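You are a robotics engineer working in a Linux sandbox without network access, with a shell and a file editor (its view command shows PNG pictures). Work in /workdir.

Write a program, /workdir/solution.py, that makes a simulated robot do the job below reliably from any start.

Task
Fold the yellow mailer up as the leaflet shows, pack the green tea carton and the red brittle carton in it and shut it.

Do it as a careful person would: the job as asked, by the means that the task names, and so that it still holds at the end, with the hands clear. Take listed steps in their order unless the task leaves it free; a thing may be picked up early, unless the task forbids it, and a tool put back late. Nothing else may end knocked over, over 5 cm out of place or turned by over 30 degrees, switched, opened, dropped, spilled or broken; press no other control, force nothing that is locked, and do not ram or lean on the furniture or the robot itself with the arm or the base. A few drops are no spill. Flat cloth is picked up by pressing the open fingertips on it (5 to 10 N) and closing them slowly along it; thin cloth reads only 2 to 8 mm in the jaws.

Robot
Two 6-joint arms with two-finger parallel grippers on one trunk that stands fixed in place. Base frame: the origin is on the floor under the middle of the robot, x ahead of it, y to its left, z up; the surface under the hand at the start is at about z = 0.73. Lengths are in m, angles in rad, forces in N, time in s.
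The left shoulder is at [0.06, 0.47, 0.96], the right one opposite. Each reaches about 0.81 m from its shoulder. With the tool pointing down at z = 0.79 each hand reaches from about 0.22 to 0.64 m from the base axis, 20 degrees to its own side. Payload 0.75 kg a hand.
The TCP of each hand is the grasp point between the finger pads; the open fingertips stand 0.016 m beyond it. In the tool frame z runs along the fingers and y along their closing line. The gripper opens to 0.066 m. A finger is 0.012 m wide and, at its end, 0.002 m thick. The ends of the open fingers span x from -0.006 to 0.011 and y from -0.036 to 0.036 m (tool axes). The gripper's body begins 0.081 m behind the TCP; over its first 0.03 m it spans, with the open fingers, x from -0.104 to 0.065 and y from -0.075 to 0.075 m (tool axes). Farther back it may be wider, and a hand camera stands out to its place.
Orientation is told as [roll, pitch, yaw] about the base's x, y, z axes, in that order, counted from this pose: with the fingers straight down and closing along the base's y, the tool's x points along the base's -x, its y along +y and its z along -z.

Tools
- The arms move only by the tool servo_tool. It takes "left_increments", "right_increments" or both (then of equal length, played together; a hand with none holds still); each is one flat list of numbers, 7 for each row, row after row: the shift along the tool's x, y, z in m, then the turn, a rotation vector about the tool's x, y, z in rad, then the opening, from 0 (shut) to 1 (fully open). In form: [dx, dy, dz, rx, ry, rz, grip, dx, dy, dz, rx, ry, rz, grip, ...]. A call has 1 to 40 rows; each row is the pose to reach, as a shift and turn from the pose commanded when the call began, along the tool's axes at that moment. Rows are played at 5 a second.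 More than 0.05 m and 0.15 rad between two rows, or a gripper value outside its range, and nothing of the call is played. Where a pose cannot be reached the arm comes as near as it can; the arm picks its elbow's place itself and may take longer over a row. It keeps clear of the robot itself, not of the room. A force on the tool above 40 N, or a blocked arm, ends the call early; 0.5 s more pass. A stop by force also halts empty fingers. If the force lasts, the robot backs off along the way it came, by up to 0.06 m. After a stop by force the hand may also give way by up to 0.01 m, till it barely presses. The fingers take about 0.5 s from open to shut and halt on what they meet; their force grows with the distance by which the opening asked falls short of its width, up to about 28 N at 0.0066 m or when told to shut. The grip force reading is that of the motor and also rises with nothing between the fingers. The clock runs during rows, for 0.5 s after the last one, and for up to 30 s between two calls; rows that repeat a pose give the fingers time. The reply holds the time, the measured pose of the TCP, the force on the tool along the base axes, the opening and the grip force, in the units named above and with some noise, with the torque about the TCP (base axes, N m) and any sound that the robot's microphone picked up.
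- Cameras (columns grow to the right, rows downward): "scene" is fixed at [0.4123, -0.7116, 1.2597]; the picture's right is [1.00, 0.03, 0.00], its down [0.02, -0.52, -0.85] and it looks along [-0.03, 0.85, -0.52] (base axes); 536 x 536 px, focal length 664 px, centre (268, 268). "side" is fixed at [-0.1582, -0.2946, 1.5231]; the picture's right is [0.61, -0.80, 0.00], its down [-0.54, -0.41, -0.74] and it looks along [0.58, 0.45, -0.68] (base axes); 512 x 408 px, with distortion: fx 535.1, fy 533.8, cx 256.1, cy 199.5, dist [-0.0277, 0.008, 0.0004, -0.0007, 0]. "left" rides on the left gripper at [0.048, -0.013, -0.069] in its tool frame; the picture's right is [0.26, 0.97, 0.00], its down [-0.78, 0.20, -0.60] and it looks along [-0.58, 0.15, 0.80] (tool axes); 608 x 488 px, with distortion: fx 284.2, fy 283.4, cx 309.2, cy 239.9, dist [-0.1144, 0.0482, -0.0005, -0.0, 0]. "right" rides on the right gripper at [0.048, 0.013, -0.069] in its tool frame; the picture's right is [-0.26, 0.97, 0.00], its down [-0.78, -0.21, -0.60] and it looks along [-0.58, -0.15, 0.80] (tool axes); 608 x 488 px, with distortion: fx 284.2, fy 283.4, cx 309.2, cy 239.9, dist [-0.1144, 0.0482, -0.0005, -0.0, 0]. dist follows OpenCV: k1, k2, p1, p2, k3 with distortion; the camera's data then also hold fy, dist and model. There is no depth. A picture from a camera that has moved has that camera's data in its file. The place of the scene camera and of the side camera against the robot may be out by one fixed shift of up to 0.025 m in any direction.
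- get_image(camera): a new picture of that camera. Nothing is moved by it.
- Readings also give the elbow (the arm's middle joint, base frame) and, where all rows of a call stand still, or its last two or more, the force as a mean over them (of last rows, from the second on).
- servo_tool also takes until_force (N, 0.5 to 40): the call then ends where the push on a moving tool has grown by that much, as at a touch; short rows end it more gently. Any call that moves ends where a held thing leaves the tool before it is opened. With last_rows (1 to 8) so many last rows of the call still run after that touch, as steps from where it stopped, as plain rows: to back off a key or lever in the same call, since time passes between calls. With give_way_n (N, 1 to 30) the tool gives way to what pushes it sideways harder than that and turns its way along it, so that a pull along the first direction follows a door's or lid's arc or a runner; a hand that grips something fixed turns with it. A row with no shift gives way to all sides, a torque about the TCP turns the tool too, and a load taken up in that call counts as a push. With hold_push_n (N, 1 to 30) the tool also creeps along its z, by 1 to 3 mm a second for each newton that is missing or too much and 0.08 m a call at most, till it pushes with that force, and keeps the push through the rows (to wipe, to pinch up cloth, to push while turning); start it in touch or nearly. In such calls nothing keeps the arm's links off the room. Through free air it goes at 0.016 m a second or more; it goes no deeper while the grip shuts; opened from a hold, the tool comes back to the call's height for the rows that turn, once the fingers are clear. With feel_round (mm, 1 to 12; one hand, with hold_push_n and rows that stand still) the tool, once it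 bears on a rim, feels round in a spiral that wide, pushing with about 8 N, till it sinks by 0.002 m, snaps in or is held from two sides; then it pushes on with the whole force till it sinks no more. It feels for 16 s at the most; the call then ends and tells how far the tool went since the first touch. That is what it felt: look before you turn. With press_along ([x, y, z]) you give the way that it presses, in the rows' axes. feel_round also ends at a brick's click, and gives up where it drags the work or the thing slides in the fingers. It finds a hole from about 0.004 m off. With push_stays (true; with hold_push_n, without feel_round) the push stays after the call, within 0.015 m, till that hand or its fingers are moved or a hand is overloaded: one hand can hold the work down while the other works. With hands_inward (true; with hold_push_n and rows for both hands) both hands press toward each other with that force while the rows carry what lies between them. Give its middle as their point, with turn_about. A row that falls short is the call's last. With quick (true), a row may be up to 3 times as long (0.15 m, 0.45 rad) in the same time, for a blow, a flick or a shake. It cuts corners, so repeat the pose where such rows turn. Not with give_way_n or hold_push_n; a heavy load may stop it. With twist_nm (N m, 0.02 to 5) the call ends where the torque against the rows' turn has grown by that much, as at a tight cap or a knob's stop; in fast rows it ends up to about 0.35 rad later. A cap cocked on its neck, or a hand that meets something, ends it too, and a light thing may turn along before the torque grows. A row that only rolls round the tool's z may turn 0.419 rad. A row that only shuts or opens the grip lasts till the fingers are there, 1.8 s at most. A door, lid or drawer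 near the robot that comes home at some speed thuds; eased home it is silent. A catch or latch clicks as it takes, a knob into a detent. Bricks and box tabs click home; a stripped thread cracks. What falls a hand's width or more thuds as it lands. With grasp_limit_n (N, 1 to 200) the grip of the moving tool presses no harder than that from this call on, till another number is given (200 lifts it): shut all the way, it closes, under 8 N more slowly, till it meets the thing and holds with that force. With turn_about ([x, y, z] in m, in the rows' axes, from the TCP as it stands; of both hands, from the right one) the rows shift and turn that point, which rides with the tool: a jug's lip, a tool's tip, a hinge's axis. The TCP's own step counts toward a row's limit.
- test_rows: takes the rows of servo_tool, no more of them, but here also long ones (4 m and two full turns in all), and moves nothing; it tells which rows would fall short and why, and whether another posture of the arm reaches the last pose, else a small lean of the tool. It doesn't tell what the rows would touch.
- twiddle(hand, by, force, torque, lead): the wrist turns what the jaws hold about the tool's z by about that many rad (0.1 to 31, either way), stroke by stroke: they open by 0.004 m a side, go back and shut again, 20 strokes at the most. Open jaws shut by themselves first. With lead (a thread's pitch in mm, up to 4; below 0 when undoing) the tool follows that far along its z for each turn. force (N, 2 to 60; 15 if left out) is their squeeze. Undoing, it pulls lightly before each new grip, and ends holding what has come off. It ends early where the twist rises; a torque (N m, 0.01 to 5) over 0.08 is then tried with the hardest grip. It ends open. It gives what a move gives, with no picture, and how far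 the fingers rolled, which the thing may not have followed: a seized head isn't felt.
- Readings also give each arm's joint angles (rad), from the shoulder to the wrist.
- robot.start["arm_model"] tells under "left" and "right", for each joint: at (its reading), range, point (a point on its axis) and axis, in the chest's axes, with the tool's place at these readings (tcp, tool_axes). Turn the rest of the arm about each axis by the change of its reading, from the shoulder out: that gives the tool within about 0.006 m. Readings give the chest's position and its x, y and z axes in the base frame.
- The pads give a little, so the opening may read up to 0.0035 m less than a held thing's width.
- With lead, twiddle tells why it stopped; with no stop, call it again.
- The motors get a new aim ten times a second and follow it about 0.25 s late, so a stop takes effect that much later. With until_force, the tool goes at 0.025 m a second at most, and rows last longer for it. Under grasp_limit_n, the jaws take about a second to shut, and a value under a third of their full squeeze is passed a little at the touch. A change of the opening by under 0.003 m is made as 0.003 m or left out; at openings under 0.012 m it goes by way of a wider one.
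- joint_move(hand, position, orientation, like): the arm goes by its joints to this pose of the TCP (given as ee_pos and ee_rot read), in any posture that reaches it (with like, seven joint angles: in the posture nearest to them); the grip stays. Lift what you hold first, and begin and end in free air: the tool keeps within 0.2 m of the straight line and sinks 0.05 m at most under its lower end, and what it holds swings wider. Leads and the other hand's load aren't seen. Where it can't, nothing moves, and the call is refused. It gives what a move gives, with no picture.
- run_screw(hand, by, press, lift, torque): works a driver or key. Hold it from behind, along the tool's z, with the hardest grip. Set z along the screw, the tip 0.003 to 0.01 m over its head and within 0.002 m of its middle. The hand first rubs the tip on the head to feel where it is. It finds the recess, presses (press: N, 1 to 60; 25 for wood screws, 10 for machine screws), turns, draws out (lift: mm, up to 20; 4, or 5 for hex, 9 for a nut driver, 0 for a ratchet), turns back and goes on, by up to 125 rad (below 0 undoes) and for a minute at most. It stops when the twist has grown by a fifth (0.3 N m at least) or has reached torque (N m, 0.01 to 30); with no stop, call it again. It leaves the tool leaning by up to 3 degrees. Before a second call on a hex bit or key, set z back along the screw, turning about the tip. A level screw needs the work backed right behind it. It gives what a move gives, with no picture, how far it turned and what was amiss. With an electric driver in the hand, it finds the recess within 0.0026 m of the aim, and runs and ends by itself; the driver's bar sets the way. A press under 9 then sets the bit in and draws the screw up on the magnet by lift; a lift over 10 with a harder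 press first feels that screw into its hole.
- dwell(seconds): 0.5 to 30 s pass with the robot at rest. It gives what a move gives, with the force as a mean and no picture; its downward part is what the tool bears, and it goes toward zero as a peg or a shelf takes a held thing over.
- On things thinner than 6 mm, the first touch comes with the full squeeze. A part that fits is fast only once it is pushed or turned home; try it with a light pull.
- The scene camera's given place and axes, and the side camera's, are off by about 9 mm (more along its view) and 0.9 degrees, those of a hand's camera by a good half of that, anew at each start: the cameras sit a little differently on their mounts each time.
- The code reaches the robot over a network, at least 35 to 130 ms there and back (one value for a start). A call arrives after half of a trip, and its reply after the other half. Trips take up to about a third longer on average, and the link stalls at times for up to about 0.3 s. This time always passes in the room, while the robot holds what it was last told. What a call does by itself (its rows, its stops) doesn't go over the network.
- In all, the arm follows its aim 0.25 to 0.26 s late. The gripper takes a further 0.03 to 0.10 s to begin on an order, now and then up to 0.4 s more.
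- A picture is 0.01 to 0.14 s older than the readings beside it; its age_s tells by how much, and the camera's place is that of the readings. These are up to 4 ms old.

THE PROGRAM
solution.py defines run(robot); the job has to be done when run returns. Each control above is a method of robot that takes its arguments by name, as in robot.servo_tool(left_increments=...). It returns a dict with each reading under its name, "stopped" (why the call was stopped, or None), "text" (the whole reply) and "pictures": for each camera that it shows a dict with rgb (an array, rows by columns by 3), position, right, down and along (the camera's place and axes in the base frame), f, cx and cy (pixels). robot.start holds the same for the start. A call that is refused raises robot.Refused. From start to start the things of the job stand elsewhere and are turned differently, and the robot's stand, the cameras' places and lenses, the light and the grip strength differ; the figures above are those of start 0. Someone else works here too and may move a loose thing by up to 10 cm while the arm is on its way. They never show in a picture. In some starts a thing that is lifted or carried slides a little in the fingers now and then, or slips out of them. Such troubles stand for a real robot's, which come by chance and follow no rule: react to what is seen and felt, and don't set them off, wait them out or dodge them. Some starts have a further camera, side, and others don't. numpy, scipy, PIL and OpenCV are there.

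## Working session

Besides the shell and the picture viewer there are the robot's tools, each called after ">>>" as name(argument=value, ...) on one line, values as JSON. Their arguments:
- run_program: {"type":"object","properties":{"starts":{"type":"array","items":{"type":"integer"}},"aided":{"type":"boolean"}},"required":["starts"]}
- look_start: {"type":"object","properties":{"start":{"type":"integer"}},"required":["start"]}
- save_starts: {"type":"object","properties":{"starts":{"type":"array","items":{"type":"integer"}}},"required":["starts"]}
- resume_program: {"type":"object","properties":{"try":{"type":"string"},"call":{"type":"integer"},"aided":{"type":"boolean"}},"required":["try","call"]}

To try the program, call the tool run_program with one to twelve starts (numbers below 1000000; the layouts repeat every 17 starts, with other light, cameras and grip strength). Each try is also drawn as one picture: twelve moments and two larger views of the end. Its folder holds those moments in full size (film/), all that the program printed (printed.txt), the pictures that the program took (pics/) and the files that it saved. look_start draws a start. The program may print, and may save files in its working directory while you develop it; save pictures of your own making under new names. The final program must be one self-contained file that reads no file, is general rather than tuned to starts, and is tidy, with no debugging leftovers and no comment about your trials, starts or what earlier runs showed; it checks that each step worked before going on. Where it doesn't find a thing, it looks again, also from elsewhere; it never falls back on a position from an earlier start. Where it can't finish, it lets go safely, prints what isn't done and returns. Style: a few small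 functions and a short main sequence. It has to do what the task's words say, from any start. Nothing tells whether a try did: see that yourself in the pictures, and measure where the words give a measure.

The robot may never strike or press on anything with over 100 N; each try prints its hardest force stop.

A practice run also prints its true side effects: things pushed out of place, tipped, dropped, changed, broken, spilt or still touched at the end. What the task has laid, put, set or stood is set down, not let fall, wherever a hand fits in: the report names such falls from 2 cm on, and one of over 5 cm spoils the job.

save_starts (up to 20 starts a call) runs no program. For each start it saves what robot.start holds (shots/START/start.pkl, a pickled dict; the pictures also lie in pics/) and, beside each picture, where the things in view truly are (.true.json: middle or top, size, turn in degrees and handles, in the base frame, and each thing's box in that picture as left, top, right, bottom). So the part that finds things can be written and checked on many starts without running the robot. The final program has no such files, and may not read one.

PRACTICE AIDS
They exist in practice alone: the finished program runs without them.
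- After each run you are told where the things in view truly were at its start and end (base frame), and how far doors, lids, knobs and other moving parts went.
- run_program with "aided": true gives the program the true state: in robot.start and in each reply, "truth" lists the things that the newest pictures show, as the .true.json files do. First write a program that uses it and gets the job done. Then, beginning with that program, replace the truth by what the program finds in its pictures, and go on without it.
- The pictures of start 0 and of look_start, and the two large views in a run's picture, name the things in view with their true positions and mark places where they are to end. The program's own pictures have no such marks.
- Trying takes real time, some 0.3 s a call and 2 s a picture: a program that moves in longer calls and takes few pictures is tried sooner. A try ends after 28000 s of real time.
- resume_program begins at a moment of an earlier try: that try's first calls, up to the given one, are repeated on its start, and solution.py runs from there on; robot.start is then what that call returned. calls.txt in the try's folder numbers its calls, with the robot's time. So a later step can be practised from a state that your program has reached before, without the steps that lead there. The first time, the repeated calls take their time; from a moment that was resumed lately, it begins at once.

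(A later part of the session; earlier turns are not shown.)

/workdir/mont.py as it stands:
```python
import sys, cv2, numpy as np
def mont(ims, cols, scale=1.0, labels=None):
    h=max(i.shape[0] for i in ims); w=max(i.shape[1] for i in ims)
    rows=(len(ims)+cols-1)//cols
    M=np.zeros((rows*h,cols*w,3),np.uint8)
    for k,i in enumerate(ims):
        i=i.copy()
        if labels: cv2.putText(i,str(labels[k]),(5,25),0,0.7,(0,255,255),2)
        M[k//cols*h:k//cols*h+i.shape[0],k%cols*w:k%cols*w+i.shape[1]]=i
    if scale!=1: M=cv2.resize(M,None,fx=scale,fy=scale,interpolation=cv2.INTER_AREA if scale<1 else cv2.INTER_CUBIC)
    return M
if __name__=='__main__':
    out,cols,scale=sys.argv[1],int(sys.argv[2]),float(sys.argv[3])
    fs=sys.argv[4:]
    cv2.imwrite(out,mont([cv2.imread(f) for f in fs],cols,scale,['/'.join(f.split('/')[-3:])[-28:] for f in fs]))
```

>>> resume_program(try="006_start9", call=16, aided=true)

```text
start 9: the program crashed; ended at 63 s after 18 calls; force stops 0; side effects: gift box is still touched; picture: runs/019_start9/film.png
truly, at the start (base frame, m): yellow mailer middle [0.336, 0.109, 0.731], turned -79.0 degrees; green tea carton middle [0.443, 0.508, 0.739], turned 117.0 degrees; yellow mailer inside top [0.34, 0.11, 0.733], turned -79.0 degrees; red brittle carton middle [0.402, -0.184, 0.738], turned 43.0 degrees; yellow mailer right front ear middle [0.272, -0.02, 0.731], turned to -0.0 degrees (shut 90.0, open 0.0); yellow mailer right outer wall middle [0.361, -0.014, 0.731], turned to -0.0 degrees (shut 90.0, open 0.0); yellow mailer front wall middle [0.249, 0.093, 0.731], turned to 0.0 degrees (shut 90.0, open 0.0); yellow mailer right wall top middle [0.367, -0.049, 0.731], turned to 0.0 degrees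 (shut 90.0, open 0.0); yellow mailer right inner wall middle [0.374, -0.084, 0.731], turned to 0.0 degrees (shut 90.0, open 0.0); yellow mailer right back ear middle [0.444, 0.013, 0.731], turned to 0.0 degrees (shut 90.0, open 0.0); yellow mailer back wall middle [0.424, 0.127, 0.731], turned to -0.0 degrees (shut 90.0, open 0.0); yellow mailer left front ear middle [0.228, 0.206, 0.731], turned to -0.0 degrees (shut 90.0, open 0.0); yellow mailer left inner wall middle [0.299, 0.303, 0.731], turned to 0.0 degrees (shut 90.0, open 0.0); yellow mailer left outer wall middle [0.312, 0.233, 0.731], turned to -0.0 degrees (shut 90.0, open 0.0); yellow mailer left wall top middle [0.305, 0.268, 0.731], turned to 0.0 degrees (shut 90.0, open 0.0); yellow mailer right lid wing middle [0.53, 0.039, 0.731], turned to 0.0 degrees (shut 90.0, open 0.0)
truly, at the end (base frame, m): yellow mailer middle [0.337, 0.09, 0.731], turned -92.0 degrees; green tea carton middle [0.443, 0.508, 0.739], turned 117.0 degrees; red brittle carton middle [0.402, -0.184, 0.738], turned 43.0 degrees; yellow mailer right front ear middle [0.245, -0.021, 0.732], turned to 1.0 degrees (shut 90.0, open 0.0); yellow mailer right outer wall middle [0.332, -0.036, 0.732], turned to 0.5 degrees (shut 90.0, open 0.0); yellow mailer front wall middle [0.248, 0.094, 0.732], turned to 0.2 degrees (shut 90.0, open 0.0); yellow mailer right wall top middle [0.331, -0.072, 0.732], turned to 0.1 degrees (shut 90.0, open 0.0); yellow mailer left inner wall middle [0.345, 0.287, 0.732], turned to -0.0 degrees (shut 90.0, open 0.0); yellow mailer left wall top middle [0.343, 0.252, 0.732], turned to 0.1 degrees (shut 90.0, open 0.0); yellow mailer right back ear middle [0.41, -0.028, 0.754], turned to 0.9 degrees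 (shut 90.0, open 0.0); yellow mailer right inner wall middle [0.329, -0.107, 0.733], turned to -0.0 degrees (shut 90.0, open 0.0); yellow mailer left back ear middle [0.419, 0.202, 0.754], turned to 0.0 degrees (shut 90.0, open 0.0); yellow mailer left lid wing middle [0.475, 0.19, 0.823], turned to 18.4 degrees (shut 90.0, open 0.0); yellow mailer left outer wall middle [0.342, 0.216, 0.732], turned to 0.0 degrees (shut 90.0, open 0.0); yellow mailer back wall middle [0.416, 0.087, 0.755], turned to 45.9 degrees (shut 90.0, open 0.0); yellow mailer left front ear middle [0.254, 0.209, 0.732], turned to 0.0 degrees (shut 90.0, open 0.0)
truly, parts that move: yellow mailer right front ear turns from 90 (shut) to 0 (open) degrees: -0 at the start, -0 to 1 on the way, 1 at the end; yellow mailer right outer wall turns from 90 (shut) to 0 (open) degrees: -0 at the start, -0 to 0.8 on the way, 0.5 at the end; yellow mailer front wall turns from 90 (shut) to 0 (open) degrees: 0 at the start, 0 to 0.3 on the way, 0.2 at the end; yellow mailer right wall top turns from 90 (shut) to 0 (open) degrees: 0 at the start, 0 to 0.1 on the way, 0.1 at the end; yellow mailer right inner wall turns from 90 (shut) to 0 (open) degrees: 0 at the start, 0 to 0 on the way, -0 at the end; yellow mailer right back ear turns from 90 (shut) to 0 (open) degrees: 0 at the start, 0 to 0.9 on the way, 0.9 at the end; yellow mailer back wall turns from 90 (shut) to 0 (open) degrees: -0 at the start, -0 to 100.9 on the way, 45.9 at the end; yellow mailer left front ear turns from 90 (shut) to 0 (open) degrees: -0 at the start, -0 to -0 on the way, 0 at the end
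19 t26 dragged  | [330.  92.] 2 | 
20 t32 hold tip [ 179.8 -112.5    5.9] err [-0.2  2.5  3.3] w 0 | [331.  92.] 2 | 
21 t36 in tip [186.2 104.7   3. ] err [-0.8 -0.9  0.7] w 66 | [331.  92.] 2 | 
22 t39 up tip [185.7  96.2  37.5] err [-1.3  6.1 -8.5] w 66 | [330.  92.] 2 | LLW 34 RBE 0.9 ROW 0.8
23 t40 extra 10 tip [186.   92.5  43.6] err [-1.  10.1 -9.7] w 66 | [330.  92.] 2 | LLW 41 RBE 0.9 ROW 0.8
27 t41 wing  | [330.  92.] 2 | LLW 17 RBE 0.9 ROW 0.8
29 t51 hold tip [-33.6 -69.2   7.4] err [1.4 0.8 4.8] w 0 | [331.  93.] 2 | LLW 17 RFE 0.6 RBE 0.9 ROW 0.6
34 t63 lid  | [337.  90.] -2 | BW 46 lid? 4.7 LLW 18 RFE 1.0 RBE 0.9 ROW 0.5
Traceback (most recent call last):
  File "solution.py", line 491, in run
    cell = from_old(robot, '/workdir/runs/006_start9/cal.state', 9); s1(cell); s2(cell); assert cell.angles['back wall'] > 60; s3(cell); assert cell.angles['front wall'] > 10; s4(cell)
                                                                                                ^^^^^^^^^^^^^^^^^^^^^^^^^^^^^
AssertionError
```

```bash
cd /workdir && ls runs/019_start9/film runs/019_start9/pics; python3 mont.py v/a.png 3 0.8 $(ls runs/019_start9/film/*.png | sed -n '9,12p') runs/019_start9/pics/033_left.png runs/019_start9/pics/034_right.png
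```

```text
runs/019_start9/film:
00_19s.png
01_26s.png
02_26s.png
03_26s.png
04_32s.png
05_39s.png
06_41s.png
07_50s.png
08_59s.png
09_59s.png
10_63s.png
11_63s.png

runs/019_start9/pics:
021_right.json
021_right.png
025_scene.json
025_scene.png
033_scene.json
033_scene.png
034_left.json
034_left.png
035_right.json
035_right.png
042_scene.json
042_scene.png
043_left.json
043_left.png
044_right.json
044_right.png[ WARN:0@0.023] global loadsave.cpp:275 findDecoder imread_('runs/019_start9/pics/033_left.png'): can't open/read file: check file path/integrity
[ WARN:0@0.023] global loadsave.cpp:275 findDecoder imread_('runs/019_start9/pics/034_right.png'): can't open/read file: check file path/integrity
Traceback (most recent call last):
  File "/workdir/mont.py", line 15, in <module>
    cv2.imwrite(out,mont([cv2.imread(f) for f in fs],cols,scale,['/'.join(f.split('/')[-3:])[-28:] for f in fs]))
                    ~~~~^^^^^^^^^^^^^^^^^^^^^^^^^^^^^^^^^^^^^^^^^^^^^^^^^^^^^^^^^^^^^^^^^^^^^^^^^^^^^^^^^^^^^^^^
  File "/workdir/mont.py", line 3, in mont
    h=max(i.shape[0] for i in ims); w=max(i.shape[1] for i in ims)
  File "/workdir/mont.py", line 3, in <genexpr>
    h=max(i.shape[0] for i in ims); w=max(i.shape[1] for i in ims)
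          ^^^^^^^
AttributeError: 'NoneType' object has no attribute 'shape'
```

View /workdir/v/a.png

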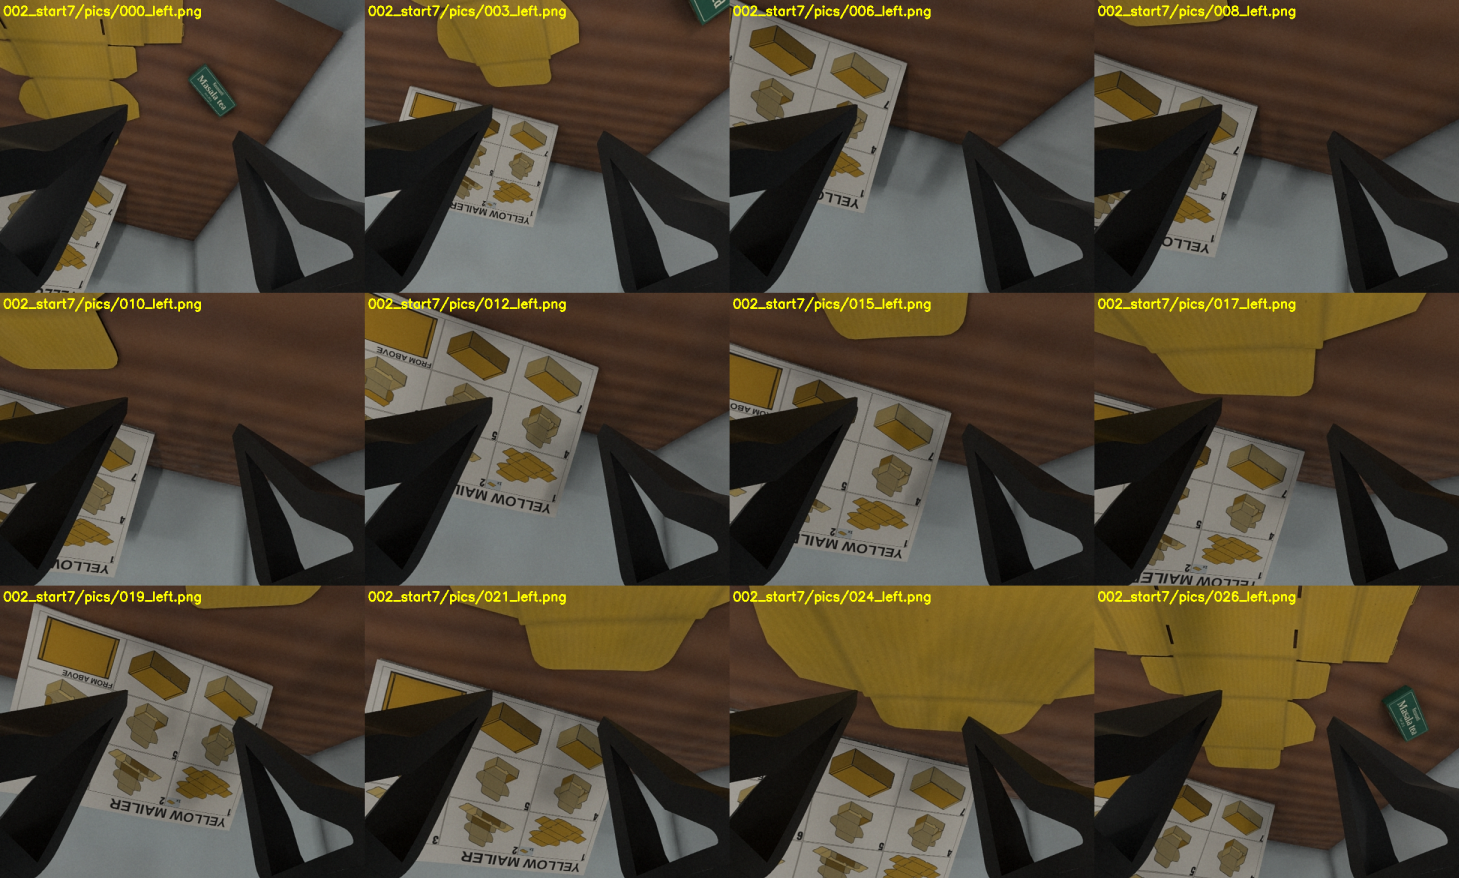

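```bash
cd /workdir && ls -la . p runs | head -120
```

```text
.:
total 107508
drwxr-xr-x 10 agent agent      4096 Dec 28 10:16 .
drwxr-xr-x 22 root  root       4096 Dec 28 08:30 ..
drwxr-xr-x  2 agent agent      4096 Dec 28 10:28 __pycache__
-rw-r--r--  1 agent agent       986 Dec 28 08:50 an1.py
-rw-r--r--  1 agent agent       715 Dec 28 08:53 an2.py
-rw-r--r--  1 agent agent      1759 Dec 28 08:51 an3.py
-rw-r--r--  1 agent agent      2157 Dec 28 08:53 an4.py
-rw-r--r--  1 agent agent      1353 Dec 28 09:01 an5.py
-rw-r--r--  1 agent agent       546 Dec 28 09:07 an6.py
-rw-r--r--  1 agent agent      1056 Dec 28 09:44 an7.py
-rw-r--r--  1 agent agent      1148 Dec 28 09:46 an8.py
-rw-r--r--  1 agent agent      2145 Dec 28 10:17 clear.py
-rw-r--r--  1 agent agent 109921784 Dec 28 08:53 fits.pkl
-rw-r--r--  1 agent agent      3693 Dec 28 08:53 flat.py
-rw-r--r--  1 agent agent      2253 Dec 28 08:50 geo.py
-rwxr-xr-x  1 agent agent       145 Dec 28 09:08 last
-rwxr-xr-x  1 agent agent       139 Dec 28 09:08 mk
-rwxr-xr-x  1 agent agent       111 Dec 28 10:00 mkp
-rw-r--r--  1 agent agent       772 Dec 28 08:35 mont.py
drwxr-xr-x  2 agent agent      4096 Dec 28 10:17 p
drwxr-xr-x  2 agent agent      4096 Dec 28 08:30 pics
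-rw-r--r--  1 agent agent       961 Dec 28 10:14 rep.py
drwxr-xr-x 21 agent agent      4096 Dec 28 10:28 runs
drwxr-xr-x 19 agent agent      4096 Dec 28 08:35 shots
-rw-r--r--  1 agent agent     15155 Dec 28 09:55 sim.py
-rw-r--r--  1 agent agent     24883 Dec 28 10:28 solution.py
drwxr-xr-x  2 agent agent      4096 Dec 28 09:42 src
drwxr-xr-x  3 agent agent      4096 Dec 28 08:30 start0
-rw-r--r--  1 agent agent       347 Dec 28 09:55 t1.py
-rw-r--r--  1 agent agent       690 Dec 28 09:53 t2.py
drwxr-xr-x  2 agent agent      4096 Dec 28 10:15 v

p:
total 52
drwxr-xr-x  2 agent agent 4096 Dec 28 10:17 .
drwxr-xr-x 10 agent agent 4096 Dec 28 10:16 ..
-rw-r--r--  1 agent agent 3911 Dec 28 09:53 a_geom.py
-rw-r--r--  1 agent agent 8238 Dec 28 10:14 b_arm.py
-rw-r--r--  1 agent agent 3186 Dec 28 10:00 dev.py
-rw-r--r--  1 agent agent 7694 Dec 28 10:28 f_fold.py
-rw-r--r--  1 agent agent 2187 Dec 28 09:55 x1.py
-rw-r--r--  1 agent agent 1402 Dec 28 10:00 x2.py
-rw-r--r--  1 agent agent 1733 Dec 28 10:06 x3.py
-rw-r--r--  1 agent agent 1854 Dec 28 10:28 x4.py

runs:
total 84
drwxr-xr-x 21 agent agent 4096 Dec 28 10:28 .
drwxr-xr-x 10 agent agent 4096 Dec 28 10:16 ..
drwxr-xr-x  4 agent agent 4096 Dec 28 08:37 002_start7
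drwxr-xr-x  4 agent agent 4096 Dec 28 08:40 003_start14
drwxr-xr-x  4 agent agent 4096 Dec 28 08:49 004_start1
drwxr-xr-x  4 agent agent 4096 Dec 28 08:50 004_start13
drwxr-xr-x  4 agent agent 4096 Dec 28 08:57 005_start9
drwxr-xr-x  4 agent agent 4096 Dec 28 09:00 006_start9
drwxr-xr-x  4 agent agent 4096 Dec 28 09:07 007_start9
drwxr-xr-x  4 agent agent 4096 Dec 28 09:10 008_start9
drwxr-xr-x  4 agent agent 4096 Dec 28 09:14 009_start9
drwxr-xr-x  4 agent agent 4096 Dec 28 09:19 010_start9
drwxr-xr-x  4 agent agent 4096 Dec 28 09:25 011_start9
drwxr-xr-x  4 agent agent 4096 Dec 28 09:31 012_start9
drwxr-xr-x  4 agent agent 4096 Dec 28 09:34 013_start9
drwxr-xr-x  4 agent agent 4096 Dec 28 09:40 014_start9
drwxr-xr-x  4 agent agent 4096 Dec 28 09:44 015_start0
drwxr-xr-x  4 agent agent 4096 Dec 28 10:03 016_start9
drwxr-xr-x  4 agent agent 4096 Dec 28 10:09 017_start9
drwxr-xr-x  4 agent agent 4096 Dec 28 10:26 018_start9
drwxr-xr-x  4 agent agent 4096 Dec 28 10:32 019_start9
```

```bash
cd /workdir && cat p/a_geom.py p/b_arm.py
```

```text
"""Folds the yellow mailer, packs the two cartons in it and shuts it.

The mailer's frame has its origin under the middle of the floor panel, x toward the lid and y to
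the left. Places on the mailer are given in mm and degrees for its left half and mirrored for the right.
"""
from collections import namedtuple

import cv2
import numpy as np
from scipy.optimize import least_squares
from scipy.spatial.transform import Rotation

TABLE = 0.73
BOARD = 2.6
OPENING = 0.066
SIDES = {'left': 1, 'right': -1}
OTHER = {'left': 'right', 'right': 'left'}


class Trouble(Exception):
    """A step did not work out."""


# ---------------------------------------------------------------- geometry

def exp(vector):
    return cv2.Rodrigues(np.asarray(vector, float))[0]


def log(matrix):
    return Rotation.from_matrix(matrix).as_rotvec()


def pose(place=(0, 0, 0), turn=np.eye(3)):
    result = np.eye(4)
    result[:3, :3], result[:3, 3] = turn, place
    return result


def inv(frame):
    return pose(-frame[:3, :3].T @ frame[:3, 3], frame[:3, :3].T)


def apply(frame, points):
    return np.asarray(points) @ frame[:3, :3].T + frame[:3, 3]


def gap(a, b):
    """Shift and turn that lead from pose b to pose a."""
    return np.r_[a[:3, 3] - b[:3, 3], log(a[:3, :3] @ b[:3, :3].T)]


def about(axis, degrees, point=(0, 0, 0)):
    """The turn about an axis through a point (mm)."""
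    turn, point = exp(np.radians(degrees) * np.asarray(axis)), np.asarray(point) / 1000
    return pose(point - turn @ point, turn)


def on_table(x, y, degrees):
    return pose([x, y, TABLE], exp([0, 0, np.radians(degrees)]))


def heading(frame):
    return np.degrees(np.arctan2(frame[1, 0], frame[0, 0]))


# ---------------------------------------------------------------- the mailer

Panel = namedtuple('Panel', 'parent hinge axis outline')


def both_halves(half):
    return half + [(x, -y) for x, y in reversed(half)]


def make_panels():
    panels = {
        'floor': Panel(None, None, None, both_halves([(-56.5, 93.2), (56.5, 93.2)])),
        'front wall': Panel('floor', (-56.5, 0), (0, 1, 0), both_halves(
            [(-110.5, 0.1), (-112, 5.3), (-115.8, 9.1), (-121, 10.5), (-121, 90), (-56.5, 90)])),
        'back wall': Panel('floor', (56.5, 0), (0, -1, 0), both_halves([(56.5, 90), (121.5, 90)])),
        'lid': Panel('back wall', (121.5, 0), (0, -1, 0), both_halves([(121.5, 82), (231.4, 82)])),
        'tuck flap': Panel('lid', (231.4, 0), (0, -1, 0), both_halves(
            [(231.4, 77.5), (269, 77.5), (279.5, 74.7), (287.2, 67), (290, 56.5)]))}
    ear = [(60, 90), (60, 138), (63, 142), (104, 142), (117, 117), (119, 90)]
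    for side, sign in SIDES.items():
        for name, parent, outline in (
                ('front ear', 'front wall', [(-x, y) for x, y in reversed(ear)]),
                ('back ear', 'back wall', ear),
                ('outer wall', 'floor', [(-57.5, 93.2), (-57.5, 158.3), (57.5, 158.3), (57.5, 93.2)]),
                ('wall top', side + ' outer wall', [(-53.8, 158.3), (-53.8, 165), (53.8, 165), (53.8, 158.3)]),
                ('inner wall', side + ' wall top', [(-53.8, 165), (-51, 228.4), (51, 228.4), (53.8, 165)]),
                ('lid wing', 'lid', [(124.6, 82), (127.5, 95), (134.6, 108), (147.8, 122), (170, 138),
                                     (205, 138), (224, 82)])):
            outline = [(x, sign * y) for x, y in outline][::sign]
            panels[f'{side} {name}'] = Panel(parent, (0, outline[0][1]), (sign, 0, 0), outline)
    return panels


PANELS = make_panels()
CREASES = list(PANELS)[1:]


def panel_frames(place, angles):
    """For each panel, the frame that takes points of the flat blank to where they are now."""
    frames = {'floor': place}
    for name in CREASES:
        parent, hinge, axis, _ = PANELS[name]
        frames[name] = frames[parent] @ about(axis, angles.get(name, 0), (*hinge, BOARD / 2))
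    return frames


# ---------------------------------------------------------------- the arms

JOINTS = [0, 1, 3, 4, 5, 6]
STIFFNESS = np.array([100, 265, 227, 40, 80, 20.])
PLAY = np.array([.006, .011, .007, .003, .002, .004])
SAG = np.array([0, -.007, .002, 0, 0, 0])
POINTING_DOWN = np.diag([-1., 1., -1.])

Key = namedtuple('Key', 'pose grip push step')


def camera_pose(picture):
    axes = np.array([picture['right'], picture['down'], picture['along']]).T
    return pose(picture['position'], Rotation.from_matrix(axes).as_matrix())


class Arm:
    """One arm's kinematics, its calibration and what it was last told."""

    def __init__(self, start, side):
        model, chest = start['arm_model'][side], np.array(start['chest position'])
        self.side = side
        self.home = np.array(model['at'])[JOINTS]
        self.limits = np.array(model['range'])[JOINTS].T + [[0.02], [-0.02]]
        self.points = np.array(model['point'])[JOINTS] + chest
        self.axes = np.array(model['axis'])[JOINTS]
        self.axes /= np.linalg.norm(self.axes, axis=1)[:, None]
        self.tool = pose(model['tcp'] + chest, Rotation.from_matrix(np.array(model['tool_axes']).T).as_matrix())
        self.offsets = np.zeros(6)
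        self.grip = min(1., start[side + '_width'] / OPENING)
        self.read(start)
        self.restart()
        self.mount = inv(self.reading) @ camera_pose(start['pictures'][side])

    def read(self, reply):
        turn = Rotation.from_euler('xyz', reply[self.side + '_ee_rot']).as_matrix() @ POINTING_DOWN
        self.reading = pose(reply[self.side + '_ee_pos'], turn)
        self.joints = self.solve(self.reading, np.array(reply[self.side + '_joint angles'])[JOINTS], 0.1)[0]
        self.width = reply[self.side + '_width']

    def restart(self):
        """Takes the measured pose as the commanded one."""
        self.command, self.goal = self.reading, self.joints + self.offsets
        self.lead, self.push = np.zeros(6), np.zeros(3)

    def chain(self, joints):
        """The tool's pose and the Jacobian."""
        frame, points, axes = np.eye(4), [], []
        for point, axis, angle in zip(self.points, self.axes, joints - self.home):
            points.append(apply(frame, point))
            axes.append(frame[:3, :3] @ axis)
            turn = exp(axis * angle)
            frame = frame @ pose(point - turn @ point, turn)
        frame = frame @ self.tool
        return frame, np.r_[np.cross(axes, frame[:3, 3] - points).T, np.transpose(axes)]

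    def forward(self, joints):
        return self.chain(joints)[0]

    def solve(self, target, joints, slack=0.):
        """The joints for a pose, near the given ones, and whether they reach it."""
        for _ in range(50):
            frame, jacobian = self.chain(joints)
            miss = gap(target, frame)
            if np.abs(miss).max() < 1e-5:
                return joints, True
            change = np.linalg.solve(jacobian.T @ jacobian + 1e-5 * np.eye(6), jacobian.T @ miss)
            joints = joints + change * min(1, 0.3 / np.abs(change).max())
            joints = np.clip(joints, self.limits[0] - slack, self.limits[1] + slack)
        return joints, False

    def posture(self, target):
        """Joints for a pose with the wrist bent down, whatever the present ones are."""
        for roll in (0, 2, -2):
            joints, reached = self.solve(target, np.array([0.9, 0.5, 1.2, 0, 1.2, roll]))
            if reached and abs(joints[3]) < 2.2:
                return joints
        raise Trouble(f'the {self.side} hand cannot reach {target[:3, 3].round(3)}')

    def where(self):
        return self.forward(self.joints + self.offsets)

    def route(self, keys):
        """Rows (joints, grip, push) through the keys: straight, or by the joints for a key with no step."""
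        rows, joints, grip, push = [], self.goal, self.grip, self.push
        for key in keys:
            begin = self.forward(joints)
            if key.step is None:
                way = [joints, self.posture(key.pose)]
            else:
                way, change = [joints], gap(key.pose, begin)
                sizes = np.linalg.norm([change[:3] / key.step, change[3:] / 0.12, (key.push - push) / 8], axis=1)
                count = max(1, int(np.ceil(sizes.max())))
                for part in np.outer(np.arange(1, count + 1) / count, change):
                    reached, found = self.solve(pose(begin[:3, 3] + part[:3], exp(part[3:]) @ begin[:3, :3]), way[-1])
                    if not found:
                        raise Trouble(f'the {self.side} hand cannot reach {key.pose[:3, 3].round(3)}')
                    way.append(reached)
            way = [row for a, b in zip(way, way[1:]) for row in self.between(a, b)]
            for part, row in zip(np.arange(1, len(way) + 1) / len(way), way):
                rows.append((row, grip + part * (key.grip - grip), push + part * (key.push - push)))
            joints, grip, push = rows[-1]
        return rows

    def between(self, a, b):
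        """Evenly spaced joints from a to b, close enough for the rows' limits."""
        for count in range(max(1, int(np.abs(b - a).max() / 0.2)), 200):
            way = np.linspace(a, b, count + 1)
            poses = [self.forward(joints) for joints in way]
            steps = np.array([gap(p, q) for p, q in zip(poses, poses[1:])])
            if np.linalg.norm(steps[:, :3], axis=1).max() < 0.038 and np.linalg.norm(steps[:, 3:], axis=1).max() < 0.125:
                break
        return list(way[1:])

    def increments(self, rows):
        """The rows as servo_tool takes them, led on for the joints' friction, their sag and the push."""
        numbers, origin = [], inv(self.command)
        for joints, self.grip, self.push in rows:
            self.lead = np.clip(self.lead + 3 * (joints - self.goal), -PLAY, PLAY)
            self.goal = joints
            strain = self.chain(joints)[1][:3].T @ self.push / STIFFNESS
            self.command = self.forward(joints - self.offsets + self.lead + SAG + strain)
            step = origin @ self.command
            numbers += [*step[:3, 3], *log(step[:3, :3]), np.clip(self.grip, 0, 1)]
        return [float(number) for number in numbers]


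def key(side, frame, tip, toward, lean, spin=0, grip=0., finger=0, push=(0, 0, 0), step=12):
    """A pose of the hand with a fingertip at a place (mm) in a frame; mirrored for the right side.

    The fingers point down, leaning toward an azimuth. With spin 0 or 180 the jaws lie in the plane of
    the lean, and finger is 1 for the lower tip, -1 for the upper one and 0 for the middle between them.
    """
    mirror = np.diag([1, SIDES[side], 1])
    turn = (about((0, 0, 1), toward - 90) @ about((1, 0, 0), lean))[:3, :3] @ POINTING_DOWN @ exp([0, 0, np.radians(spin)])
    point = np.array([0.003, -finger * np.cos(np.radians(spin)) * (grip * OPENING / 2 + 0.0005), 0.016])
    local = pose(mirror @ (np.array(tip) / 1000 - turn @ point), mirror @ turn @ mirror)
    return Key(frame @ local, grip, frame[:3, :3] @ mirror @ push, step and step / 1000)


class Cell:
    """The robot and what is known of the mailer."""

    def __init__(self, robot):
        self.robot, self.reply = robot, robot.start
        self.arms = {side: Arm(robot.start, side) for side in SIDES}
        self.place, self.angles = None, dict.fromkeys(CREASES, 0.)

    def frames(self, **changes):
        return panel_frames(self.place, {**self.angles, **changes})

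    def move(self, options=None, **keys):
        """Takes one hand or both through their keys."""
        routes = {side: self.arms[side].route(way) for side, way in keys.items()}
        length = max(map(len, routes.values()))
        for first in range(0, length, 40):
            rows = {side + '_increments': self.arms[side].increments((route + route[-1:] * length)[first:min(length, first + 40)])
                    for side, route in routes.items()}
            self.reply = self.robot.servo_tool(**rows, **(options or {}))
            for arm in self.arms.values():
                arm.read(self.reply)
            if self.reply['stopped']:
                for side in routes:
                    self.arms[side].restart()
                raise Trouble(self.reply['stopped'])
```

```bash
cd /workdir && cat p/f_fold.py p/dev.py p/x4.py mkp
```

```text
# ---------------------------------------------------------------- folding

UP = np.array([0., 0., 1.])
SPRING_BACK = 25


def swung(panel, point, angles):
    """Where a point of the flat blank (mm) lies in the mailer's frame at these crease angles."""
    return apply(panel_frames(np.eye(4), angles)[panel], np.array(point) / 1000) * 1000


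def away(cell, side, distance=0.06):
    """Keys that ease a hand's push and draw it straight back along its fingers."""
    arm = cell.arms[side]
    here = arm.forward(arm.goal)
    return [Key(here @ pose((0, 0, -back)), arm.grip, np.zeros(3), 0.03) for back in (0, distance)]


def press(cell, side, x, y, toward, lean, spin, grip=0., force=22):
    """Keys that hold the blank down with the fingertips."""
    def at(height, **more):
        return key(side, cell.place, (x, y + (height - BOARD) * np.tan(np.radians(lean)) / 2, height), toward, lean, spin, grip, **more)
    return [at(90, step=None), at(12, step=30), at(BOARD, step=5), at(BOARD, push=-UP * force)]


def drag(cell, target, x):
    """Slides the blank over the table under the fingertips of both hands."""
    def at(side, place, height, push=(0, 0, 0), step=12):
        tip = apply(place, np.array([x, SIDES[side] * 130, height]) / 1000)
        return key(side, pose(tip), (0, 0, 0), -90, 25 if side == 'left' else 42, 180, push=push, step=step)
    here = cell.place
    cell.move(**{side: [at(side, here, 90, step=None)] for side in SIDES})
    ways = {side: [at(side, here, 14, step=38), at(side, here, BOARD, step=4), at(side, here, BOARD, -UP * 7)] for side in SIDES}
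    for side, way in ways.items():
        shift = (at(side, target, 0).pose - at(side, here, 0).pose)[:3, 3] * (1, SIDES[side], 1)
        pull = 2.5 * shift / max(np.linalg.norm(shift), 0.01) - UP * 7
        for part in np.linspace(0, 1, 13)[1:]:
            change = part * gap(target, here)
            way.append(at(side, pose(here[:3, 3] + change[:3], exp(change[3:]) @ here[:3, :3]), BOARD, pull, 30))
        way += [way[-1], at(side, target, BOARD, -UP * 4), at(side, target, BOARD), at(side, target, 90, step=30)]
    cell.move(**ways)
    cell.place = target


def pry(cell, side, edge, hinge, toward, angle, first, aside=0.):
    """Bends a flat flap up by pushing on its cut edge with one fingertip, along the flap."""
    edge, hinge = np.array([*edge, 0.]), np.array([*hinge, 0.])
    length = np.linalg.norm(edge - hinge)
    out = (edge - hinge) / length
    slant = aside * np.cross(UP, out)

    def at(tip, push=(0, 0, 0), step=5, lean=4):
        return key(side, cell.place, tip, toward, lean, 180, 1, 1, push, step)

    def arc(degrees, share=1., beyond=1):
        turn = np.radians(degrees)
        along = out * np.cos(turn) + UP * np.sin(turn)
        push = (slant * np.cos(turn) - along) * np.interp(degrees, (0, 15), (first, 7)) * share
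        return at(hinge + along * (length + beyond), push, 5 if beyond == 1 else 15, np.interp(degrees, (0, 50), (4, 12)))
    cell.move(**{side: [at(edge + out * 12 + UP * 70, step=None), at(edge + out * 12 + UP * 4, step=20), at(edge + out * 5, step=3),
                        at(edge + out, -out * 2 - UP, 2), at(edge + out, (slant - out) * first - UP), arc(0)]}); say(cell, 'in', side)
    cell.move(**{side: [arc(degrees) for degrees in np.linspace(0, angle, angle // 4 + 1)[1:]]}); say(cell, 'up', side)
    lag = gap(arc(angle).pose, cell.arms[side].where())[:3] @ cell.place[:3, :3] * (1000, 1000 * SIDES[side], 1000)
    extra = np.clip(np.degrees(lag @ (UP * np.cos(np.radians(angle)) - out * np.sin(np.radians(angle))) / length), 0, 15)
    cell.move(**{side: [arc(angle + extra * part) for part in (0.4, 0.8, 1)]}); say(cell, f'extra {extra:.0f}', side)
    cell.move(**{side: [arc(angle + extra, 0.5), arc(angle + extra, 0), arc(angle + extra, 0, 30)]})


def swing_lid(cell, angle, enter=True):
    def at(wall, y, lean, z=0., lid=None, step=14):
        angles = {'back wall': wall, 'lid': min(10, wall / 4) if lid is None else lid}
        frame = cell.place @ pose(swung('lid', (160, y, z), angles) / 1000) @ about((0, -1, 0), min(1.2 * wall, 78))
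        return key('left', frame, (0, 0, 0), -95, lean, 180, 1, 1, step=step)
    way = [at(0, 175, 55, 50, step=None), at(0, 152, 55, 3), at(0, 104, 55, 2.5, step=8), at(10, 92, 62, step=8), at(22, 80, 74), at(38, 70, 86)]
    way += [at(wall, 70, 88) for wall in np.linspace(38, angle, 8)[1:]] + [at(angle, 70, 88)]
    way += [at(angle - SPRING_BACK, 70, 88, -15, 0), at(angle - SPRING_BACK, 175, 88, -15, 0, step=30)]
    cell.move(left=way)


def push_front_wall(cell, angle):
    def at(wall, z=0., step=8, r=50):
        return key('left', cell.place, swung('front wall', (-56.5 - r, 25, z), {'front wall': wall}), 0, np.interp(wall, (20, 80), (4, 12)), 180, 1, 1, step=step)
    now = cell.angles['front wall']
    way = [at(now, 10, r=78, step=20), at(now, -6, r=70), at(now, -8, r=64)] + [at(wall, r=np.interp(wall, (now, 80), (62, 50))) for wall in np.linspace(now, angle, 9)] + [at(angle)]
    cell.move(left=way + [at(angle - SPRING_BACK, -12), at(angle - SPRING_BACK, -12, r=100, step=25)])


def push_ear(cell, side, end, angle):
    wall, ear, sign = end + ' wall', f'left {end} ear', 1 if end == 'back' else -1

    def at(turn, z=0., step=10, shift=(0, 0, 0)):
        tip = swung(ear, (sign * 82, 133, z), {wall: cell.angles[wall], ear: turn})
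        return key(side, cell.place, tip + shift, -90, 58, 180 + 10 * (1 + sign), step=step)
    now = cell.angles[f'{side} {end} ear']
    way = [at(now, -18, None, (0, 60, 70)), at(now, -18, 30, (0, 25, 0)), at(now, -18, 15)] + [at(turn, np.interp(turn, (0, 90), (-6, 0))) for turn in np.linspace(now, angle, 9)[1:]]
    cell.move(**{side: way + [at(angle), at(angle, 0, 25, (0, 60, 5)), at(angle, 0, 35, (0, 110, 60))]})


def chain_point(outer, top, reach, z=0.):
    angles = {'left outer wall': outer, 'left wall top': top / 2, 'left inner wall': top / 2}
    return swung('left inner wall', (0, 165 + reach, z), angles)


def raise_side(cell, side):
    def at(tip, step=14):
        return key(side, cell.place, tip, -90, 50, 180, 1, 1, step=step)
    top = cell.angles[side + ' wall top'] + cell.angles[side + ' inner wall']
    way = [at((0, 245, 50), None), at((0, 242, 4)), at((0, 200, 4), 10)]
    way += [at(chain_point(outer, top + 8, 22)) for outer in np.linspace(0, 98, 11)]
    rest = chain_point(62, top, 22, -12)
    cell.move(**{side: way + [at(rest, 25), at(rest + (0, 50, 50), 25)]})


def roll_side(cell, side):
    def at(tip, lean, grip=1., step=10, finger=-1):
        return key(side, cell.place, tip + np.array([-15, 0, 0]), -90, lean, 0, grip, finger, step=step)
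    outer, top = cell.angles[side + ' outer wall'], cell.angles[side + ' wall top'] + cell.angles[side + ' inner wall']
    start = chain_point(outer, top, 50, -18)
    way = [at(start + UP * 50, 12, step=None), at(start, 12, step=20), at(chain_point((outer + 90) / 2, top + 12, 50, -2), 12)]
    way += [at(chain_point(90, turn, 50, -1), 12) for turn in np.linspace(top + 24, 90, 5)]
    cell.move(**{side: way}); say(cell, 'flat', side)
    way = []
    for turn in np.linspace(90, 180, 10)[1:]:
        tip, lean = chain_point(90, turn, 50), np.interp(turn, (90, 150), (12, 0))
        way.append(at(tip, lean, min(1, (97 - tip[1]) / 66 / np.cos(np.radians(lean))), step=6))
    cell.move(**{side: way}); say(cell, 'down', side)
    middle = np.array([0, 89.8, 15])
    cell.move(**{side: [at(middle, 0, grip, finger=0) for grip in (0.1, 0, 0, 0)]}); say(cell, 'squeeze', side)
    cell.move(**{side: [at(middle, 0, 0.45, finger=0)] * 2 + [at(middle + UP * 100, 0, 0.45, 25, 0)]}); say(cell, 'out', side)
# ---- development helpers
import pickle, time, os
np.set_printoptions(precision=1, suppress=True, linewidth=200)
class Spy:
    "counts calls and logs pictures"
    def __init__(s, robot, n=0): s.r = robot; s.start = robot.start; s.Refused = robot.Refused; s.n = n; s.known = {}; s.note(robot.start); s.t0 = time.time()
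    def note(s, r):
        s.fresh = [t['name'] for t in r.get('truth', [])]
        for t in r.get('truth', []): s.known[t['name']] = t
    def __getattr__(s, k):
        def f(**kw):
            r = getattr(s.r, k)(**kw); s.n += 1; s.note(r)
            extra = [l for l in r['text'].split('\n') if l and not l.startswith(('t:', 'left_', 'right_', 'chest', 'left joints', 'right joints'))]
            if extra and k != 'get_image': print('TEXT', s.n, extra)
            return r
        return f
def short(n): return ''.join(w[0] for w in n.split()).upper() if ' ' in n else n
def use_truth(cell, place=True):
    K = cell.robot.known; m = K['yellow mailer']
    if place: cell.place = on_table(*m['centre'][:2], m['yaw'] + 90)
    for n in CREASES:
        if 'yellow mailer ' + n in K: cell.angles[n] = K['yellow mailer ' + n]['now']
def say(cell, label='', side=None):
    K = cell.robot.known; m = K.get('yellow mailer'); s = ''
    if side:
        a = cell.arms[side]; t = [.003, 0, .016]; p = apply(inv(cell.place) @ a.where(), t)*1000
        s = f"tip {p} err {p - apply(inv(cell.place) @ a.forward(a.goal), t)*1000} w {a.width*1000:.0f}"
    ang = ' '.join(f"{short(n)}{'' if 'yellow mailer '+n in cell.robot.fresh else '?'} {K['yellow mailer '+n]['now']:.{int(abs(K['yellow mailer '+n]['now']) < 10)}f}" for n in CREASES if abs(K.get('yellow mailer '+n, {'now': 0})['now']) > 0.45)
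    print(cell.robot.n, f"t{cell.reply['t']:.0f}", label, s, m and f"| {np.array(m['centre'][:2])*1000} {m['yaw']+90:.0f}{' tilt %.0f' % m['tilt'] if m['tilt'] > .5 else ''} |", ang, flush=True)
def keep(cell, name):
    if hasattr(cell.robot.r, 'dump'): return
    d = {k: v for k, v in cell.__dict__.items() if k not in ('robot', 'arms')}
    pickle.dump((d, {h: a.__dict__ for h, a in cell.arms.items()}, cell.robot.n, cell.robot.known), open(name + '.state', 'wb')); print('STATE', name, 'at call', cell.robot.n)
def back(robot, path):
    d, arms, n, known = pickle.load(open(path, 'rb')); cell = Cell.__new__(Cell); cell.__dict__.update(d); cell.arms = {}
    for h in arms: cell.arms[h] = Arm.__new__(Arm); cell.arms[h].__dict__.update(arms[h])
    cell.robot = Spy(robot, n); cell.robot.known = {**known, **cell.robot.known}
    return cell


def from_old(robot, path, n):
    d = pickle.load(open(path, 'rb')); st = pickle.load(open(f'/workdir/shots/{n}/start.pkl', 'rb'))
    class R: start = st
    cell = Cell(R); cell.robot = Spy(robot, d['n']); cell.reply = d['last']; cell.robot.note(d['last'])
    for h, a in cell.arms.items():
        a.read(d['last']); a.offsets = d['off'][h]; a.mount = d['mount'][h]; a.command = d['cmd'][h]; a.goal = a.solve(a.command, a.joints)[0] + a.offsets; a.grip = d['grip'][h]
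    cell.place = d['M']; return cell
def peek(cell, *cams, label='peek'):
    for c in cams: cell.robot.get_image(camera=c)
    say(cell, label)


def look(cell, label='look', cams=('scene', 'left', 'right')):
    for c in cams: cell.robot.get_image(camera=c)
    use_truth(cell); say(cell, label)
def s1(cell):
    drag(cell, on_table(0.33, 0.09, 0), 25); look(cell, 'dragged', ('scene',))
    cell.move(right=press(cell, 'right', 180, 115, -60, 38, 90)); say(cell, 'hold', 'right')
    pry(cell, 'left', (187, 138), (187, 82), -90, 44, 7); look(cell, 'wing')
    cell.move(right=away(cell, 'right') + press(cell, 'right', -35, 70, -65, 45, -90)); say(cell, 'hold', 'right'); keep(cell, 'wing')
def s2(cell):
    swing_lid(cell, 105); look(cell, 'lid'); keep(cell, 'lid')
def s3(cell):
    cell.move(right=away(cell, 'right', .12))
    drag(cell, on_table(0.367, 0.09, 0), 0); look(cell, 'dragged')
    cell.move(left=[key('left', cell.place, (-120, 25, 100), 0, 4, 180, 1, 1, step=None)])
    cell.move(right=press(cell, 'right', 10, 73, -85, 45, 180)); say(cell, 'hold', 'right')
    pry(cell, 'left', (-121, -35), (-56.5, -35), 0, 60, 6, 0.25); look(cell, 'front'); keep(cell, 'front')
def s4(cell):
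    push_front_wall(cell, 112); look(cell, 'front'); keep(cell, 'walls')
def s5(cell, side):
    for end in ('front', 'back'): push_ear(cell, side, end, 114); say(cell, end, side)
    look(cell, 'ears'); keep(cell, side + '_ears')
def s6(cell, side):
    cell.move(**{side: [key(side, cell.place, (0, 240, 100), -90, 30, 180, 1, 1, step=25)]})
    pry(cell, side, (8, 228.4), (8, 162), -90, 64, 4); look(cell, 'pried')
    raise_side(cell, side); look(cell, 'raised'); keep(cell, side + '_raised')
def s7(cell, side):
    roll_side(cell, side); look(cell, 'rolled'); keep(cell, side + '_done')
def run(robot):
    cell = from_old(robot, '/workdir/runs/006_start9/cal.state', 9); s1(cell); s2(cell); assert cell.angles['back wall'] > 60; s3(cell); assert cell.angles['front wall'] > 10; s4(cell)
#!/bin/bash
cd /workdir; cat p/[a-w]_*.py p/dev.py "$@" > solution.py; python3 -m py_compile solution.py; date
```

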